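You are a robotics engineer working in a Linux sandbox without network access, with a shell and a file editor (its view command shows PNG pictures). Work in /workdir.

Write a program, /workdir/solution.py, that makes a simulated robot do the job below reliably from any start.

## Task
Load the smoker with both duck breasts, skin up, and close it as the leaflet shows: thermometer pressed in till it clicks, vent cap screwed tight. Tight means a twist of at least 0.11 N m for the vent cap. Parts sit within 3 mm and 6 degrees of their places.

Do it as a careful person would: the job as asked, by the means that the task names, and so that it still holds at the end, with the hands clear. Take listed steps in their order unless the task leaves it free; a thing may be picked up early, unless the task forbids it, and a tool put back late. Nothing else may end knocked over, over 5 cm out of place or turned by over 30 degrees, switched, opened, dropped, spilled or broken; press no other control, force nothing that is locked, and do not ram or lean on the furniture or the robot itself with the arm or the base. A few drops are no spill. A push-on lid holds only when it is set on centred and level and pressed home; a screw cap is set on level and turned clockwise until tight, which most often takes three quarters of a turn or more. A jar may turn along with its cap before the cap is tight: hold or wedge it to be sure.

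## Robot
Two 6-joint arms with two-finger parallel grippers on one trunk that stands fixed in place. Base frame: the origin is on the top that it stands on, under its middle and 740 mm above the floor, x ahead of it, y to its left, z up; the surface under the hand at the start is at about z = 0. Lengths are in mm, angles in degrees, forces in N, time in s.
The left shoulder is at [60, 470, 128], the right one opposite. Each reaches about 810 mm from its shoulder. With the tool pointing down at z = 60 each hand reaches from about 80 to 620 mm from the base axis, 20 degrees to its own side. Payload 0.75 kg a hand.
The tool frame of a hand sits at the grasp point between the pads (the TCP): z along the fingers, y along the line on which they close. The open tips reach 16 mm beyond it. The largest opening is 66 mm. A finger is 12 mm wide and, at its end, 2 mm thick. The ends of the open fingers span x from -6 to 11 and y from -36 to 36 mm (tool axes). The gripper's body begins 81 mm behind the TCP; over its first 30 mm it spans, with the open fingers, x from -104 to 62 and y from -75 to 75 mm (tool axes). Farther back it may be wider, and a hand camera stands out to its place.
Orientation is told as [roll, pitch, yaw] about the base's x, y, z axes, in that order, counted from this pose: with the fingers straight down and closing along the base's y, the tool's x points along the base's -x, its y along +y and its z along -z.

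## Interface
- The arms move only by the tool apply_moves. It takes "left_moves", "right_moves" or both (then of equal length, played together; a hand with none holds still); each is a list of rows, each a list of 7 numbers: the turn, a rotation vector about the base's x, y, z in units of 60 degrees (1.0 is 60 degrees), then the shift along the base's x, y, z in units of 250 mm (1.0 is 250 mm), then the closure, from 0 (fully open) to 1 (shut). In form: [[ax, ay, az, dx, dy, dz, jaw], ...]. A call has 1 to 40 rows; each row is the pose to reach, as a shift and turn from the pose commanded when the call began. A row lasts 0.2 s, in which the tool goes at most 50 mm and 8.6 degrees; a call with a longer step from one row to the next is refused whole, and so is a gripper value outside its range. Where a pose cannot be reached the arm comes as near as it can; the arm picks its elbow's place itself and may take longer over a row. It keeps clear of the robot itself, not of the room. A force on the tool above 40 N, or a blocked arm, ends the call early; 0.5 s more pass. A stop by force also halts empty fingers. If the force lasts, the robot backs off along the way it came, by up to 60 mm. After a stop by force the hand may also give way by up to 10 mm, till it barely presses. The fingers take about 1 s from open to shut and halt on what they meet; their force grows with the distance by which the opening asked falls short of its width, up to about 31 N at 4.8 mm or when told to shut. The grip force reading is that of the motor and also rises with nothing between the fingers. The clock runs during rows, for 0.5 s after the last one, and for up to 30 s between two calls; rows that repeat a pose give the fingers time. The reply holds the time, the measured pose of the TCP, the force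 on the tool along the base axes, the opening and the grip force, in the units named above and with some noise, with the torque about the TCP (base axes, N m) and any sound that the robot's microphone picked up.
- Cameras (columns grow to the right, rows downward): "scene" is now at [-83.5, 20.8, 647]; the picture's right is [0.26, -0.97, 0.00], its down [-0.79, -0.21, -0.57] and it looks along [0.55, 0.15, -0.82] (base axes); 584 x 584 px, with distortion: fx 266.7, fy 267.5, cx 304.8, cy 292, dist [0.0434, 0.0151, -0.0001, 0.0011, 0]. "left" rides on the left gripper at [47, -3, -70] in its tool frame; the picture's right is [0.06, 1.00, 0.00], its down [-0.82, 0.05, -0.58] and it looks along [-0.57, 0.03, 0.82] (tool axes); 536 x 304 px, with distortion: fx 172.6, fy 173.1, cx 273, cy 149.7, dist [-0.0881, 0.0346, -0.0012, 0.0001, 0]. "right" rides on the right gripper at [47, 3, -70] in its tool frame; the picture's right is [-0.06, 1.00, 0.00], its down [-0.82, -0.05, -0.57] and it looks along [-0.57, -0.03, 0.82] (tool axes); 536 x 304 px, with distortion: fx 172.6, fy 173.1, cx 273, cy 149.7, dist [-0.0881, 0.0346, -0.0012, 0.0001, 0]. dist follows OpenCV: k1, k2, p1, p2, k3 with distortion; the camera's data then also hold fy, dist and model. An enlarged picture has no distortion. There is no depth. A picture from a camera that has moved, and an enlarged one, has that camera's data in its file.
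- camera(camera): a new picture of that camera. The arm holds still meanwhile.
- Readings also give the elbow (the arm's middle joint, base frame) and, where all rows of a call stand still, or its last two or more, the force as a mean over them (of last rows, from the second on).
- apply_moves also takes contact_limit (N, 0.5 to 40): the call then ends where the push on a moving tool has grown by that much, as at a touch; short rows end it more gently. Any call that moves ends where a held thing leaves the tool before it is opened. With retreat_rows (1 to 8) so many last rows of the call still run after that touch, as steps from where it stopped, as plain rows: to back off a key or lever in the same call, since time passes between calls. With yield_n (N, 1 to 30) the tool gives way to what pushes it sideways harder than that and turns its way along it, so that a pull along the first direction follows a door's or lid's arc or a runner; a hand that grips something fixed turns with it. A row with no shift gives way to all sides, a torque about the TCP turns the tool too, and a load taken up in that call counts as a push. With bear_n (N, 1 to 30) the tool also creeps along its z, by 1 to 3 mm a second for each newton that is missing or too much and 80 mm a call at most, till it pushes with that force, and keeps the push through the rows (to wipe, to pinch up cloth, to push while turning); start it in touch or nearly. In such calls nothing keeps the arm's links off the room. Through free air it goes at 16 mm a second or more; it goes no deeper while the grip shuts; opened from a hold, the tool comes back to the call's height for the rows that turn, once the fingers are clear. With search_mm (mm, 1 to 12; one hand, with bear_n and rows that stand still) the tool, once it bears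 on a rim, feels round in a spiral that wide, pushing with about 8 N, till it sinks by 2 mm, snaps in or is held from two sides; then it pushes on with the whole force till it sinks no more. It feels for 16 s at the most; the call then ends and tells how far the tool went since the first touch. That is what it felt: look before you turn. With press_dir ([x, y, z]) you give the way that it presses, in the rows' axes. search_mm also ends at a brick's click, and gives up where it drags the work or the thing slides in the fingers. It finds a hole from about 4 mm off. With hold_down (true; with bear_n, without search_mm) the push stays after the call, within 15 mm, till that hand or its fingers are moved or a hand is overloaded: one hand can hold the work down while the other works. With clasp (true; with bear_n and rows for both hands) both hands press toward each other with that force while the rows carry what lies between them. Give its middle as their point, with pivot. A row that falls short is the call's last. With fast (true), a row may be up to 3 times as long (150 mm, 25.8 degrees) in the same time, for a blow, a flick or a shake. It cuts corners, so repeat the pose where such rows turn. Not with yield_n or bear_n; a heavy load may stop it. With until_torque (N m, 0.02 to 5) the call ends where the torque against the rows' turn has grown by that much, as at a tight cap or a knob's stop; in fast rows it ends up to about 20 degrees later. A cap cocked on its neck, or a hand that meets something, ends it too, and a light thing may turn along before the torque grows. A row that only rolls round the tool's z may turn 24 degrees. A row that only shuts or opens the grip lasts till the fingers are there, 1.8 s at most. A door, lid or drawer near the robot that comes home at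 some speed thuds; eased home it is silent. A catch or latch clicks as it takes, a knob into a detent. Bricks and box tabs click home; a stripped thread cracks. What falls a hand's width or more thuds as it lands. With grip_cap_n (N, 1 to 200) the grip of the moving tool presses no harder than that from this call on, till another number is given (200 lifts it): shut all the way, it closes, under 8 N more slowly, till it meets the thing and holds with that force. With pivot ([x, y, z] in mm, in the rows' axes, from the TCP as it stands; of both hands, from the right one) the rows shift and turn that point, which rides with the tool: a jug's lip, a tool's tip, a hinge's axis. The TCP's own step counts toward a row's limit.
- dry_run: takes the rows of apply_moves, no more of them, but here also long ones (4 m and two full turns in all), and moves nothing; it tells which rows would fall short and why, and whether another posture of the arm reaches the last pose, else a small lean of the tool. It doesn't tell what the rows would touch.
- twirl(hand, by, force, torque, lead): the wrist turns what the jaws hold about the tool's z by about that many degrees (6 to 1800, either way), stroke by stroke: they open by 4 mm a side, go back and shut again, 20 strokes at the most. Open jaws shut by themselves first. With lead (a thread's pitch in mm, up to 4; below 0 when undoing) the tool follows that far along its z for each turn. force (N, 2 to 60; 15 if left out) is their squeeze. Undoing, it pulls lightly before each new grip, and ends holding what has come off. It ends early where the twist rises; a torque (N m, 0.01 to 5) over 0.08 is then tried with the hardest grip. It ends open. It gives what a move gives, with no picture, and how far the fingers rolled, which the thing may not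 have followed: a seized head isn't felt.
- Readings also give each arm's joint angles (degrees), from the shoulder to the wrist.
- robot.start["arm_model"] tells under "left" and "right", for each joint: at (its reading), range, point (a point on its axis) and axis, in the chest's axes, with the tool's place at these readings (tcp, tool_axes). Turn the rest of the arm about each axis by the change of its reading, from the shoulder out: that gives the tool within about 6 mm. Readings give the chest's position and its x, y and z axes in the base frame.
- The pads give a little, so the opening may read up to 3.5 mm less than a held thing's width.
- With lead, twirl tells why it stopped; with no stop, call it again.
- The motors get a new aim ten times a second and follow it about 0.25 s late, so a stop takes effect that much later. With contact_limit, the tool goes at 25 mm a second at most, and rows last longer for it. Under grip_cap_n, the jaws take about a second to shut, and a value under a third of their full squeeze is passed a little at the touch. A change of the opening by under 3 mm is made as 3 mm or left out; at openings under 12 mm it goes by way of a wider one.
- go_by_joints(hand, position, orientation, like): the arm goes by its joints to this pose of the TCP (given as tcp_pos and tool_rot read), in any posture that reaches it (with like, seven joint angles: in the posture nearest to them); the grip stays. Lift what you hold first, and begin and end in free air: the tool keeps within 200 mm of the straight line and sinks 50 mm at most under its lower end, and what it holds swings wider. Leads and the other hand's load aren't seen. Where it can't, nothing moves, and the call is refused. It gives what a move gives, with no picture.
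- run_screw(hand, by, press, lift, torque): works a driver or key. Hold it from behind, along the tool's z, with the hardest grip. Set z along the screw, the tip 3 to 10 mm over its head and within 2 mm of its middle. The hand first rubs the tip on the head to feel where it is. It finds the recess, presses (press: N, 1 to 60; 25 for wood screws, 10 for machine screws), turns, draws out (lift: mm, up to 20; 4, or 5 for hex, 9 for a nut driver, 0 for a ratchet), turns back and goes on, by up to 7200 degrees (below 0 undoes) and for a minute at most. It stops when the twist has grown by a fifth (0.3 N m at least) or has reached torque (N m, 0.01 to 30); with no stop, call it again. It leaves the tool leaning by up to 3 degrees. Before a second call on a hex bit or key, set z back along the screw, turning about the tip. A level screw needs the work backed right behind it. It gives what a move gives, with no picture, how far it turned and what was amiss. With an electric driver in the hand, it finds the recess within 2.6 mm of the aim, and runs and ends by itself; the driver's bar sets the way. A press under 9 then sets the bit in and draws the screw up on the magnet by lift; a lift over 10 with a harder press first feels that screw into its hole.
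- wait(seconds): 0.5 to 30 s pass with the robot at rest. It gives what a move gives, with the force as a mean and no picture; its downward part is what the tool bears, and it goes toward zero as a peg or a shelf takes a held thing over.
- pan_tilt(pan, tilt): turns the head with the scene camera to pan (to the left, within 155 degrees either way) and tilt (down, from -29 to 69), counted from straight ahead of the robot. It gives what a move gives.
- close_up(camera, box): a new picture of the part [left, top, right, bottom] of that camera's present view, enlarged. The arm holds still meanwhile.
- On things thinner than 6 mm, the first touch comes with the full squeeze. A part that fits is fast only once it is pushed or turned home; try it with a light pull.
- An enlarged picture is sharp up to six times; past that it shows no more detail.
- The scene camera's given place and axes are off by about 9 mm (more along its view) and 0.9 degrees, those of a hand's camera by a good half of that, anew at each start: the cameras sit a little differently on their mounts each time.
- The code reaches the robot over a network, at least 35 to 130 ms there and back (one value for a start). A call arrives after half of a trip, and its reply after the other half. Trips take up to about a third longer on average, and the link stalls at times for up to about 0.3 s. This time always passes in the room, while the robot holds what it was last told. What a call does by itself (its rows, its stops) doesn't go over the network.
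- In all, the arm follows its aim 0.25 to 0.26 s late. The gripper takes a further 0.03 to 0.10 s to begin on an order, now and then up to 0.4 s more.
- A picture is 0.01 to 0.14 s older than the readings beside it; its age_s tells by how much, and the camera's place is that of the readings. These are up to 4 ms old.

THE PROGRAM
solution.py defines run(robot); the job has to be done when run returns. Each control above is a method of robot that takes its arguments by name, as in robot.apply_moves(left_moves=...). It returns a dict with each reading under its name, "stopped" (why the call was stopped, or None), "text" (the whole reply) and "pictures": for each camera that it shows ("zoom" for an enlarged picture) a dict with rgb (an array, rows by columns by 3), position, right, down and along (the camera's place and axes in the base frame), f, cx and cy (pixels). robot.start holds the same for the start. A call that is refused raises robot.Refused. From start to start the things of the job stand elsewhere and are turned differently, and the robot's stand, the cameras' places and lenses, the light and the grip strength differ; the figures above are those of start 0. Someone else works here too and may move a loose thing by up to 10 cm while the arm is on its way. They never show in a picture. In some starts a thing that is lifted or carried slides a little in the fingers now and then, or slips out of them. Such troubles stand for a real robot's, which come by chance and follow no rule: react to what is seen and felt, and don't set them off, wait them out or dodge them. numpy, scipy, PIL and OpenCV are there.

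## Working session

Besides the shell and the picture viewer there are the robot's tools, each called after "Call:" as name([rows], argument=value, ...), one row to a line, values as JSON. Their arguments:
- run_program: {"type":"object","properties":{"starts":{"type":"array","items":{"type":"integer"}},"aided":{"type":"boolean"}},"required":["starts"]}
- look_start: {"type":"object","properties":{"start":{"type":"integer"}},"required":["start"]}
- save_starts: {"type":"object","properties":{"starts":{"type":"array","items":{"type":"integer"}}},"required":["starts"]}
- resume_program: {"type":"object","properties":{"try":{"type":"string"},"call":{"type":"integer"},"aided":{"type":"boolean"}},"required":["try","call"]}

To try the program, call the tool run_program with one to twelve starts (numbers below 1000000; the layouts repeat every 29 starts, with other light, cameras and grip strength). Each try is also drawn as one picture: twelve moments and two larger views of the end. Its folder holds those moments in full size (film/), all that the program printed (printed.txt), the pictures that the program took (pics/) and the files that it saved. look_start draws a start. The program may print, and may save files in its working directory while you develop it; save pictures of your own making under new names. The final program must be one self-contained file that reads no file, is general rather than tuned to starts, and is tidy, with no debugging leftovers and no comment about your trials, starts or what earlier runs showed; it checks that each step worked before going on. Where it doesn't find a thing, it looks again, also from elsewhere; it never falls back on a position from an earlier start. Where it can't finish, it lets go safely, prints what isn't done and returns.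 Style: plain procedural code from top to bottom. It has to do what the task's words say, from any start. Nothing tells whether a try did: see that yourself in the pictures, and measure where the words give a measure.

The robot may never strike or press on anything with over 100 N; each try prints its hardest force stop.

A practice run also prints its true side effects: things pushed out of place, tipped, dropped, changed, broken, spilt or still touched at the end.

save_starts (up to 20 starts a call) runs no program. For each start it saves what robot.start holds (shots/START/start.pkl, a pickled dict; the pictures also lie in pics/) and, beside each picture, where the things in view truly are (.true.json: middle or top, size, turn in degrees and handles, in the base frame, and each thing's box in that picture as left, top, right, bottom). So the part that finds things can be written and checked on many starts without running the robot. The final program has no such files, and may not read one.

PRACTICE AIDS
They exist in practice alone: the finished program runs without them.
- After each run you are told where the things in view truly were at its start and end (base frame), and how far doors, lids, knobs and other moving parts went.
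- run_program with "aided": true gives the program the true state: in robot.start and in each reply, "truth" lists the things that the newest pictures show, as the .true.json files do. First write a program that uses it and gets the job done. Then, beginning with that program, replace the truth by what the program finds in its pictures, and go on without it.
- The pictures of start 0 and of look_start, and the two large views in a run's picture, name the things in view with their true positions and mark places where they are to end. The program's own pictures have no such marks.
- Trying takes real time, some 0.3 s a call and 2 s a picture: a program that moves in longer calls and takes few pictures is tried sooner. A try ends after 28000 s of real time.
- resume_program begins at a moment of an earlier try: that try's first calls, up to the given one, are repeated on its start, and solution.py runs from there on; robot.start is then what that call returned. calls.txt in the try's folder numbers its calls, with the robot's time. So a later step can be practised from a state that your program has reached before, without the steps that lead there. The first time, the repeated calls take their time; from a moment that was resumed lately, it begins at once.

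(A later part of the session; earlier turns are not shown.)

```bash
cd /workdir; ls dev dev/src; wc -l dev/src/*.py
```

```text
dev:
__pycache__
a1.py
a2.py
allv.pkl
armerr.pkl
base0.py
build.sh
d_duck.py
d_duck2.py
d_duck3.py
d_duck4.py
d_duck5.py
d_pan.py
d_pan2.py
d_sec.py
d_tray.py
dims.py
e1.py
e10.py
e11.py
e2.py
e3.py
e4.py
e5.py
e6.py
e7.py
e8.py
e9.py
ed.py
exp1.py
exp10.py
exp11.py
exp12.py
exp13.py
exp2.py
exp3.py
exp4.py
exp5.py
exp6.py
exp7.py
exp8.py
exp9.py
fit0.py
harness.py
ins.py
lg.py
lg2.py
m_arm.py
m_fing.py
m_pan.py
m_pan2.py
m_pan3.py
m_parts.py
mock.py
mock2.py
mont.py
off.py
ov.py
prog.py
raw.py
rs.py
src
src_v1
src_v2
src_v3
src_v4
src_v5
sur.py
sv.py
t1.py
t10.py
t11.py
t12.py
t13.py
t14.py
t15.py
t16.py
t17.py
t18.py
t19.py
t2.py
t20.py
t21.py
t22.py
t23.py
t24.py
t25.py
t26.py
t27.py
t28.py
t29.py
t3.py
t30.py
t31.py
t32.py
t4.py
t5.py
t6.py
t7.py
t8.py
t9.py
t_col.py
t_det.py
t_det2.py
t_ekf.py
t_hunt.py
t_ins.py
t_plan.py
v1.py
v2.py
v_ims.py
v_mask.py
vv.py

dev/src:
10_base.py
20_shapes.py
30_belief.py
40_fit.py
45_find.py
50_move.py
60_plan.py
65_search.py
70_act.py
80_close.py
90_run.py
  100 dev/src/10_base.py
  178 dev/src/20_shapes.py
  150 dev/src/30_belief.py
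  198 dev/src/40_fit.py
  266 dev/src/45_find.py
  142 dev/src/50_move.py
  284 dev/src/60_plan.py
  170 dev/src/65_search.py
  238 dev/src/70_act.py
   92 dev/src/80_close.py
  130 dev/src/90_run.py
 1948 total
```

```bash
cd /workdir/dev; cat src/10_base.py src/20_shapes.py src/30_belief.py
```

```text
"""Loads the stovetop smoker and closes it in the order that its leaflet shows.

Parts are found by fitting their edges to the pictures. One Kalman filter holds the parts' poses
together with the errors of the arms and cameras, so every picture also calibrates the robot.
Lengths are in mm, angles in degrees, poses are 4 x 4 matrices.
"""
import itertools

import cv2
import numpy as np

HANDS = ('left', 'right')
PARTS = ('pan', 'cup', 'puck', 'tray', 'rack', 'duck1', 'duck2', 'lid', 'thermometer', 'cap')
state = {}
inv, norm = np.linalg.inv, np.linalg.norm


# ---------------------------------------------------------------- poses

def turn(x=0.0, y=0.0, z=0.0):
    T = np.eye(4)
    T[:3, :3] = cv2.Rodrigues(np.radians([x, y, z]))[0]
    return T


def shift(x=0.0, y=0.0, z=0.0):
    T = np.eye(4)
    T[:3, 3] = x, y, z
    return T


def twist(d):
    return shift(*d[:3]) @ turn(*d[3:])


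def untwist(T):
    return np.r_[T[:3, 3], np.degrees(cv2.Rodrigues(T[:3, :3])[0].ravel())]


def apart(A, B):
    """The distance and the angle between two poses."""
    d = untwist(inv(A) @ B)
    return norm(d[:3]), norm(d[3:])


def carry(T, points):
    return points @ T[:3, :3].T + T[:3, 3]


def unit(v):
    return v / (norm(v, axis=-1, keepdims=True) + 1e-9)


def tilt_of(T):
    return np.degrees(np.arccos(np.clip(T[2, 2], -1, 1)))


def yaw_of(T):
    return np.degrees(np.arctan2(T[1, 0] - T[0, 1], T[0, 0] + T[1, 1]))


DOWN = np.diag([-1.0, 1.0, -1.0, 1.0])


# ---------------------------------------------------------------- arms

SHOULDER = {'left': np.array([60.0, 470.0, 128.0]), 'right': np.array([60.0, -470.0, 128.0])}
WAITING = {hand: shift(260, SHOULDER[hand][1], 290) @ DOWN for hand in HANDS}
UPPER_ARM, FOREARM, HAND, ELBOW_BEND = 305.9, 300.0, 199.8, 11.3


def links(hand, q):
    """Poses of the elbow, the wrist and the tool."""
    elbow = shift(*SHOULDER[hand]) @ turn(z=q[0]) @ turn(y=q[1] + ELBOW_BEND) @ shift(z=UPPER_ARM)
    wrist = elbow @ turn(y=q[2] - ELBOW_BEND) @ shift(z=FOREARM) @ turn(z=q[3])
    return elbow, wrist, wrist @ turn(y=q[4]) @ turn(z=q[5]) @ shift(z=HAND)


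def wrist_of(hand, T):
    """The place of the wrist, counted from the shoulder."""
    return T[:3, 3] - HAND * T[:3, 2] - SHOULDER[hand]


def joints(hand, T):
    w = wrist_of(hand, T)
    span = np.clip(norm(w), 50, UPPER_ARM + FOREARM - 0.01)
    base = np.degrees(np.arctan2(w[1], w[0]))
    upper = np.degrees(np.arctan2(np.hypot(w[0], w[1]), w[2])
                       - np.arccos((UPPER_ARM ** 2 + span ** 2 - FOREARM ** 2) / (2 * UPPER_ARM * span)))
    bend = 180 - np.degrees(np.arccos((UPPER_ARM ** 2 + FOREARM ** 2 - span ** 2) / (2 * UPPER_ARM * FOREARM)))
    M = (turn(z=base) @ turn(y=upper + bend)).T @ T
    wrist = np.degrees([np.arctan2(M[1, 2], M[0, 2]), np.arccos(np.clip(M[2, 2], -1, 1)), np.arctan2(M[2, 1], -M[2, 0])])
    return np.r_[base, upper - ELBOW_BEND, bend + ELBOW_BEND, wrist]


def read_pose(reply, hand):
    roll, pitch, yaw = reply[hand + '_tool_rot']
    return shift(*reply[hand + '_tcp_pos']) @ turn(z=yaw) @ turn(y=pitch) @ turn(x=roll) @ DOWN


# ---------------------------------------------------------------- shapes
# A part's frame lies in the middle of its foot. A solid is (round, x, y, a, b, bottom, top, wall).
# An edge sample is a point, its direction and a radius: with a radius it is a rod's outline.

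def block(a, b, bottom, top, wall=0.0, x=0.0, y=0.0):
    return False, x, y, a, b, bottom, top, wall


def drum(r, bottom, top, wall=0.0, x=0.0, b=None):
    return True, x, 0.0, r, b or r, bottom, top, wall


def line(a, b, count, radius=0.0):
    a, b = np.array(a, float), np.array(b, float)
    t = (np.arange(count)[:, None] + 0.5) / count
    return np.c_[a + t * (b - a), np.tile(unit(b - a), (count, 1)), np.full(count, radius)]


def rod(a, b, count, radius):
    return np.vstack([line(a, b, count, radius), line(b, a, count, radius)])


def oval(a, z, count=36, x=0.0, b=None, power=2.0, radius=0.0):
    b = b or a
    t = np.linspace(0, 2 * np.pi, 721)
    curve = np.c_[np.cos(t), np.sin(t)]
    curve = curve / (abs(curve) ** power).sum(1, keepdims=True) ** (1 / power) * [a, b]
    length = np.r_[0, np.cumsum(norm(np.diff(curve, axis=0), axis=1))]
    i = np.searchsorted(length, (np.arange(count) + 0.5) / count * length[-1])
    return np.c_[curve[i] + [x, 0], np.full(count, z), unit(curve[i + 1] - curve[i - 1]), np.zeros(count), np.full(count, radius)]


def frame(a, b, z, radius=0.0, corner=10.0):
    sides = [line((s * (corner - a), -s * b, z), (s * (a - corner), -s * b, z), 18, radius) for s in (1, -1)]
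    ends = [line((s * a, s * (corner - b), z), (s * a, s * (b - corner), z), 14, radius) for s in (1, -1)]
    return np.vstack(sides + ends)


def bead(a, b, top, radius):
    return np.vstack([frame(a - radius, b - radius, top - radius, s * radius) for s in (1, -1)])


def bends(a, b, z, corner, radius):
    arcs = np.vstack([oval(corner, z, 12, radius=s * radius) for s in (1, -1)])
    arcs[:, :2] += np.sign(arcs[:, :2]) * [a - corner, b - corner]
    return arcs


def upright(r, bottom, top, count=4, x=0.0, y=0.0):
    return rod((x, y, bottom), (x, y, top), count, r)


VENT, GROMMET = -88.3, 98.5
ROUND = ('cup', 'puck', 'cap', 'thermometer')
SOLIDS = {
    'pan': [block(119.8, 82.3, 0, 92.8, 2.4), block(118, 80, 0, 4), drum(33, 4, 9, 4.2),
            *[block(8.4, 79, 4, 30.2, x=s * 108.8) for s in (1, -1)],
            *[block(10.8, 33.7, 74.4, 79.5, x=s * 130.8) for s in (1, -1)]],
    'cup': [drum(28, 0, 15.5, 3.2), drum(26, 0, 5)],
    'puck': [drum(23.4, 0, 19)],
    'tray': [block(112.8, 75.1, 0, 11.5, 2.2), block(112, 74, 0, 3), drum(8.8, 3, 20)],
    'rack': [block(5, 22, 46, 56)],
    'duck': [drum(27, 4, 13.5, b=60.3), drum(22, 0, 19, b=53), drum(14, 19, 26, b=40)],
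    'lid': [block(120, 82.5, 7, 10.7), block(116, 78.5, 0, 7), drum(18.3, 21.5, 36), drum(9, 10, 22), drum(10.5, 10, 25, 3.7, VENT),
            drum(10, 10, 16, 7, GROMMET)],
    'cap': [drum(15.8, 0, 16.7)],
    'thermometer': [drum(22, 39, 49.7), drum(9, 33, 39), drum(2.4, 2, 33)],
    'holder': [drum(13, 0, 34)],
}
EDGES = {
    'pan': [bead(120, 82.5, 94, 1.3), bends(118.7, 81.2, 92.7, 6.8, 1.3), frame(120, 82.5, 0), frame(100.4, 79.6, 4),
            oval(28.8, 4), oval(28.8, 8), oval(33, 4), oval(33, 10.5),
            *[line((s * x, -60, 30.2), (s * x, 60, 30.2), 14) for s in (1, -1) for x in (100.2, 116.7)],
            *[rod((s * 140.3, -30, 76.9), (s * 140.3, 30, 76.9), 8, 2.3) for s in (1, -1)],
            *[rod((s * 124, y, 76.9), (s * 139, y, 76.9), 6, 2.3) for s in (1, -1) for y in (32.4, -32.4)]],
    'cup': [oval(28, 15.7), oval(24.5, 14.9), oval(24.5, 5), oval(28, 0), upright(28, 1, 15)],
    'puck': [oval(23.4, 19), oval(23.4, 0), upright(23.4, 1, 18)],
    'tray': [bead(113, 75.3, 12.8, 1.3), frame(109.7, 72, 3.5), frame(112.6, 74.9, 0),
             oval(7.8, 20, 20, radius=1), oval(8.8, 3, 20), upright(8.8, 4, 19)],
    'rack': [bead(101.4, 65.6, 25.3, 2), rod((0, -20, 51.3), (0, 20, 51.3), 12, 5.7),
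             *[rod((x, -55, 23.3), (x, 55, 23.3), 4, 1.3) for x in (np.arange(10) - 4.5) * 18.2],
             *[upright(2, 2, 19, 3, x, y) for x in (-99, 99) for y in (-55, 55)]],
    'duck': [oval(27.3, 13.5, 72, b=60.6, power=2.4), oval(27.3, 5.3, 40, b=60.6, power=2.4)],
    'lid': [frame(120, 82.5, 10.7), frame(120, 82.5, 7), oval(16.5, 35.3, 28, radius=2), oval(18.5, 21.8, 28), upright(18.5, 23, 34),
            oval(10.6, 25, 16, VENT), oval(6.7, 25.3, 16, VENT), oval(10.6, 10.7, 16, VENT),
            oval(10.1, 17, 16, GROMMET), oval(2.7, 16, 10, GROMMET), oval(10, 10.7, 16, GROMMET)],
    'cap': [oval(15.8, 16.7), oval(15.8, 0), upright(15.8, 1, 15)],
    'thermometer': [oval(22, 49.7), oval(22, 39), oval(19.8, 50), upright(22, 40, 49, 3), oval(9, 33, 16), upright(2.45, 6, 31, 10)],
    'holder': [oval(13, 34, 24), oval(13, 0, 24), upright(13, 2, 32, 8)],
}
EDGES = {kind: np.vstack(pieces) for kind, pieces in EDGES.items()}


def kind_of(name):
    return name.rstrip('12')


def middle_of(kind):
    return np.array([0, 0, (EDGES[kind][:, 2].min() + EDGES[kind][:, 2].max()) / 2])


def size_of(kind):
    return norm(EDGES[kind][:, :3] - middle_of(kind), axis=1).max()


def finger_edges(width):
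    pairs = (((7, 0, 16.3), (-1.3, 0, 16), 6), ((7.3, 1.6, 16.3), (12.9, 13.4, -10.9), 14), ((-2.4, 0, 15.9), (-17.2, 4.1, -24.9), 14))
    return np.vstack([line(*[(x, s * (width / 2 + y), z) for x, y, z in (a, b)], count) for s in (1, -1) for a, b, count in pairs])


FINGER = np.array([(8.1, 0, 16.3), (-2.4, 0, 16), (7.3, 1.6, 16.3), (-2.4, 1.6, 16), (12.9, 13.4, -11), (-11, 13.4, -11),
                   (20, 22, -50), (-26, 22, -50), (20, 6, -50), (-26, 6.6, -50), (18, 24, -64), (18, 6, -64)])
CARRIAGE = np.array([(30, 12, -45), (30, 60, -45), (0, 25, -55), (0, 60, -55)])


def fingers(width, shape=FINGER):
    return [(shape + [0, width / 2, 0]) * [1, s, 1] for s in (1, -1)]


GRIPPER = [block(30, 75, -112, -81), block(26, 23, -140, -81, x=-80), block(10, 10, -92, -66, x=53), block(36, 32, -200, -112)]
BALL = unit(np.array([p for p in itertools.product((-1.0, 0.0, 1.0), repeat=3) if any(p)]))


def corners(solid):
    _, x, y, a, b, bottom, top, _ = solid
    return np.array(list(itertools.product((x - a, x + a), (y - b, y + b), (bottom, top))))


def grown(solids, by):
    return [(is_round, x, y, a + by, b + by, bottom - by, top + by, wall and wall + 2 * by) for is_round, x, y, a, b, bottom, top, wall in solids]


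def distance(solids, points):
    """How far points are from the solids; below zero inside them."""
    least = np.full(len(points), np.inf)
    for is_round, x, y, a, b, bottom, top, wall in solids:
        flat = abs(points[:, :2] - [x, y])
        side = (norm(flat / [a, b], axis=1) - 1) * min(a, b) if is_round else (flat - [a, b]).max(1)
        side = np.maximum(side, -side - wall) if wall else side
        least = np.minimum(least, np.maximum(side, np.maximum(bottom - points[:, 2], points[:, 2] - top)))
    return least


def passage(is_round, a, b, start, ray):
    """Where rays enter and leave an upright prism of endless height, as fractions of their length."""
    o, d = start[:2] / [a, b], ray[:, :2] / [a, b]
    if is_round:
        square = (d * d).sum(1) + 1e-12
        middle = -(d @ o) / square
        half = np.sqrt(np.maximum(middle ** 2 - (o @ o - 1) / square, 0))
        return middle - half, middle + half
    near, far = (-np.sign(d + 1e-12) - o) / (d + 1e-12), (np.sign(d + 1e-12) - o) / (d + 1e-12)
    return near.max(1), far.min(1)


def hidden(solids, eye, points):
    """Which points the solids hide from the eye."""
    ray = points - eye
    depth = np.zeros(len(points))
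    for is_round, x, y, a, b, bottom, top, wall in solids:
        start = eye - [x, y, 0]
        levels = (np.array([[bottom + 0.3], [top - 0.3]]) - eye[2]) / (ray[:, 2] + 1e-9)
        low, high = np.maximum(levels.min(0), 0), np.minimum(levels.max(0), 1)
        for sign, inset in ((1, 0.3), (-1, wall - 0.3))[:2 if wall else 1]:
            enter, leave = passage(is_round, a - inset, b - inset, start, ray)
            depth += sign * np.maximum(np.minimum(leave, high) - np.maximum(enter, low), 0)
    return depth * norm(ray, axis=1) > 0.6


def outline(edges, eye):
    """The points and directions of edge samples as seen from the eye."""
    points, along, radius = edges[:, :3], edges[:, 3:6], edges[:, 6:]
    back = eye - points
    back = back - along * (back * along).sum(1, keepdims=True)
    lean = np.clip(abs(radius) / norm(back, axis=1, keepdims=True), 0, 1)
    return points + radius * np.sqrt(1 - lean ** 2) * unit(np.cross(along, back)) + abs(radius) * lean * unit(back), along


# ---------------------------------------------------------------- belief
# An arm's errors are its joints' offsets, their play, their sag under its own weight, their sag under
# a load and its base's place.

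PLAY = np.array([0.25, 0.15, 0.2, 0.25, 0.25, 0.15])
PLAY_TRAVEL = np.array([1.5, 8.0, 8.0, 1.5, 2.0, 2.0])
SPREAD = {**{hand: np.r_[0.9, 0.9, 0.9, 2.2, 2.2, 2.2, PLAY, 0.5, 0.5, 0.4, 0.4, 0.0, 1.5, 1.5, 1.0] for hand in HANDS},
          **{hand + ' camera': np.r_[4.5, 4.5, 4.5, 0.4, 0.4, 0.4] for hand in HANDS},
          'scene camera': np.r_[5.0, 5.0, 10.0, 0.7, 0.7, 0.7],
          **{name: np.ones(6) for name in PARTS}}
ENDS = np.cumsum([len(spread) for spread in SPREAD.values()])
SLOT = {name: np.arange(end - len(spread), end) for (name, spread), end in zip(SPREAD.items(), ENDS)}
FIT_NOISE = np.array([0.25, 0.25, 0.3, 0.15, 0.15, 0.1])


def camera_pose(picture):
    T = shift(*picture['position'])
    u, _, v = np.linalg.svd(np.array([picture['right'], picture['down'], picture['along']]).T)
    T[:3, :3] = u @ v
    return T


def begin(robot):
    start = robot.start
    state.clear()
    state.update(robot=robot, reply=start, lens=start['pictures'], head=camera_pose(start['pictures']['scene']),
                 errors=np.zeros(ENDS[-1]), cover=np.diag(np.concatenate(list(SPREAD.values())) ** 2),
                 poses={}, parent={}, fitted=set(), fallen=set(), fixtures={}, heard=[], failures=[], setbacks=0, before=None,
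                 random=np.random.default_rng(0),
                 drive={hand: dict(jaw=0.0, weight=0.0, emptied=False, rub=np.ones(6)) for hand in HANDS},
                 q={hand: joints(hand, read_pose(start, hand)) for hand in HANDS},
                 mount={hand: inv(read_pose(start, hand)) @ camera_pose(start['pictures'][hand]) for hand in HANDS})


def joint_errors(hand, q, errors):
    e = errors[SLOT[hand]]
    elbow, wrist, tool = links(hand, q)
    outward = np.array([np.cos(np.radians(q[0])), np.sin(np.radians(q[0])), 0])
    weight = np.cross(tool[:3, 2], [0, 0, -1])
    wrist_levers = [weight @ wrist[:3, 2], weight @ wrist[:3, 1]]
    reaches = [(a[:3, 3] - b) @ outward / 300 for a, b in ((wrist, SHOULDER[hand]), (tool, SHOULDER[hand]), (tool, elbow[:3, 3]))]
    sag = e[12:16] * [reaches[0] - 1.3, reaches[2] - 1, *wrist_levers] + e[16] * np.r_[reaches[1:], 2 * np.array(wrist_levers)]
    return e[:6] + e[6:12] + np.r_[0, sag, 0]


def where(name, errors=None):
    """The believed true pose of a hand, a camera or a part."""
    errors = state['errors'] if errors is None else errors
    e = errors[SLOT[name]]
    if name in HANDS:
        q = state['q'][name]
        return shift(*e[17:]) @ links(name, q + joint_errors(name, q, errors))[2]
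    if name == 'scene camera':
        return state['head'] @ twist(e)
    if name.endswith('camera'):
        hand = name.split()[0]
        return where(hand, errors) @ state['mount'][hand] @ twist(e)
    own = state['poses'][name] @ twist(e)
    return where(state['parent'][name], errors) @ own if state['parent'][name] else own


def centre(name):
    return carry(where(name), middle_of(kind_of(name)))


def holder(name):
    return state['parent'].get(name) if state['parent'].get(name) in HANDS else None


def load_of(hand):
    return [name for name in state['poses'] if holder(name) == hand]


def lineage(name):
    """A thing and all that carries it."""
    parent = name.split()[0] if name.endswith('camera') else state['parent'].get(name)
    return {name} | (lineage(parent) if parent in SLOT else set())


def forget(slots):
    state['errors'][slots] = state['cover'][slots] = state['cover'][:, slots] = 0


def loosen(name, spread):
    """Trust a part's pose less: along its carrier's axes, and about the fingertips if it is held."""
    own = state['poses'][name]
    pivot = shift(z=8) if holder(name) else shift(*own[:3, 3])
    root = np.array([untwist(inv(own) @ pivot @ twist(d) @ inv(pivot) @ own) for d in np.diag(spread) / 100]).T * 100
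    state['cover'][np.ix_(SLOT[name], SLOT[name])] += root @ root.T


def set_part(name, T, spread, parent=None):
    """Believe anew that a part is at T: in a hand, on another part or loose."""
    if holder(name):
        expect_load(holder(name), 0.0)
    state['poses'][name] = inv(where(parent)) @ T if parent else T
    state['parent'][name] = parent
    forget(SLOT[name])
    loosen(name, spread)


def expect_load(hand, weight):
    slot = SLOT[hand][16]
    forget(slot)
    state['errors'][slot], state['cover'][slot, slot], state['drive'][hand]['weight'] = 0.04 * weight, (0.024 * weight) ** 2, weight


def note_joints(hand, q):
    keep = np.exp(-abs(q - state['q'][hand]) / PLAY_TRAVEL)
    i = SLOT[hand][6:12]
    state['q'][hand] = q
    state['errors'][i] *= keep
    state['cover'][i] *= keep[:, None]
    state['cover'][:, i] *= keep
    state['cover'][i, i] += (1 - keep ** 2) * PLAY ** 2


def relation(viewer, name):
    """The pose of one thing in the frame of another, and its derivative by the errors."""
    T = inv(where(viewer)) @ where(name)
    slope = np.zeros((6, ENDS[-1]))
    for key in lineage(viewer) ^ lineage(name):
        for i in SLOT[key]:
            errors = state['errors'].copy()
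            errors[i] += 0.1
            slope[:, i] = untwist(inv(T) @ inv(where(viewer, errors)) @ where(name, errors)) / 0.1
    return T, slope


def learn(slope, root, change, precision):
    """Take in a fit, which is told in units of its prior's spread (root)."""
    gain = state['cover'] @ slope.T @ inv(root).T
    state['errors'] += gain @ change
    state['cover'] -= gain @ (np.eye(6) - inv(precision)) @ gain.T
    for name in state['poses']:
        state['poses'][name] = state['poses'][name] @ twist(state['errors'][SLOT[name]])
        state['errors'][SLOT[name]] = 0


def assume_level(name, carrier, z):
    """Believe that a part rests level at this height on its carrier."""
    T, slope = relation(carrier, name)
    root = np.linalg.cholesky(slope @ state['cover'] @ slope.T + np.eye(6) * 1e-3)
    spread = np.array([1e3, 1e3, 0.4, 0.25, 0.25, 1e3])
    miss = untwist(inv(T) @ shift(*T[:2, 3], z) @ turn(z=yaw_of(T))) / spread
    weight = root / spread[:, None]
    precision = np.eye(6) + weight.T @ weight
    learn(slope, root, np.linalg.solve(precision, weight.T @ miss), precision)
```

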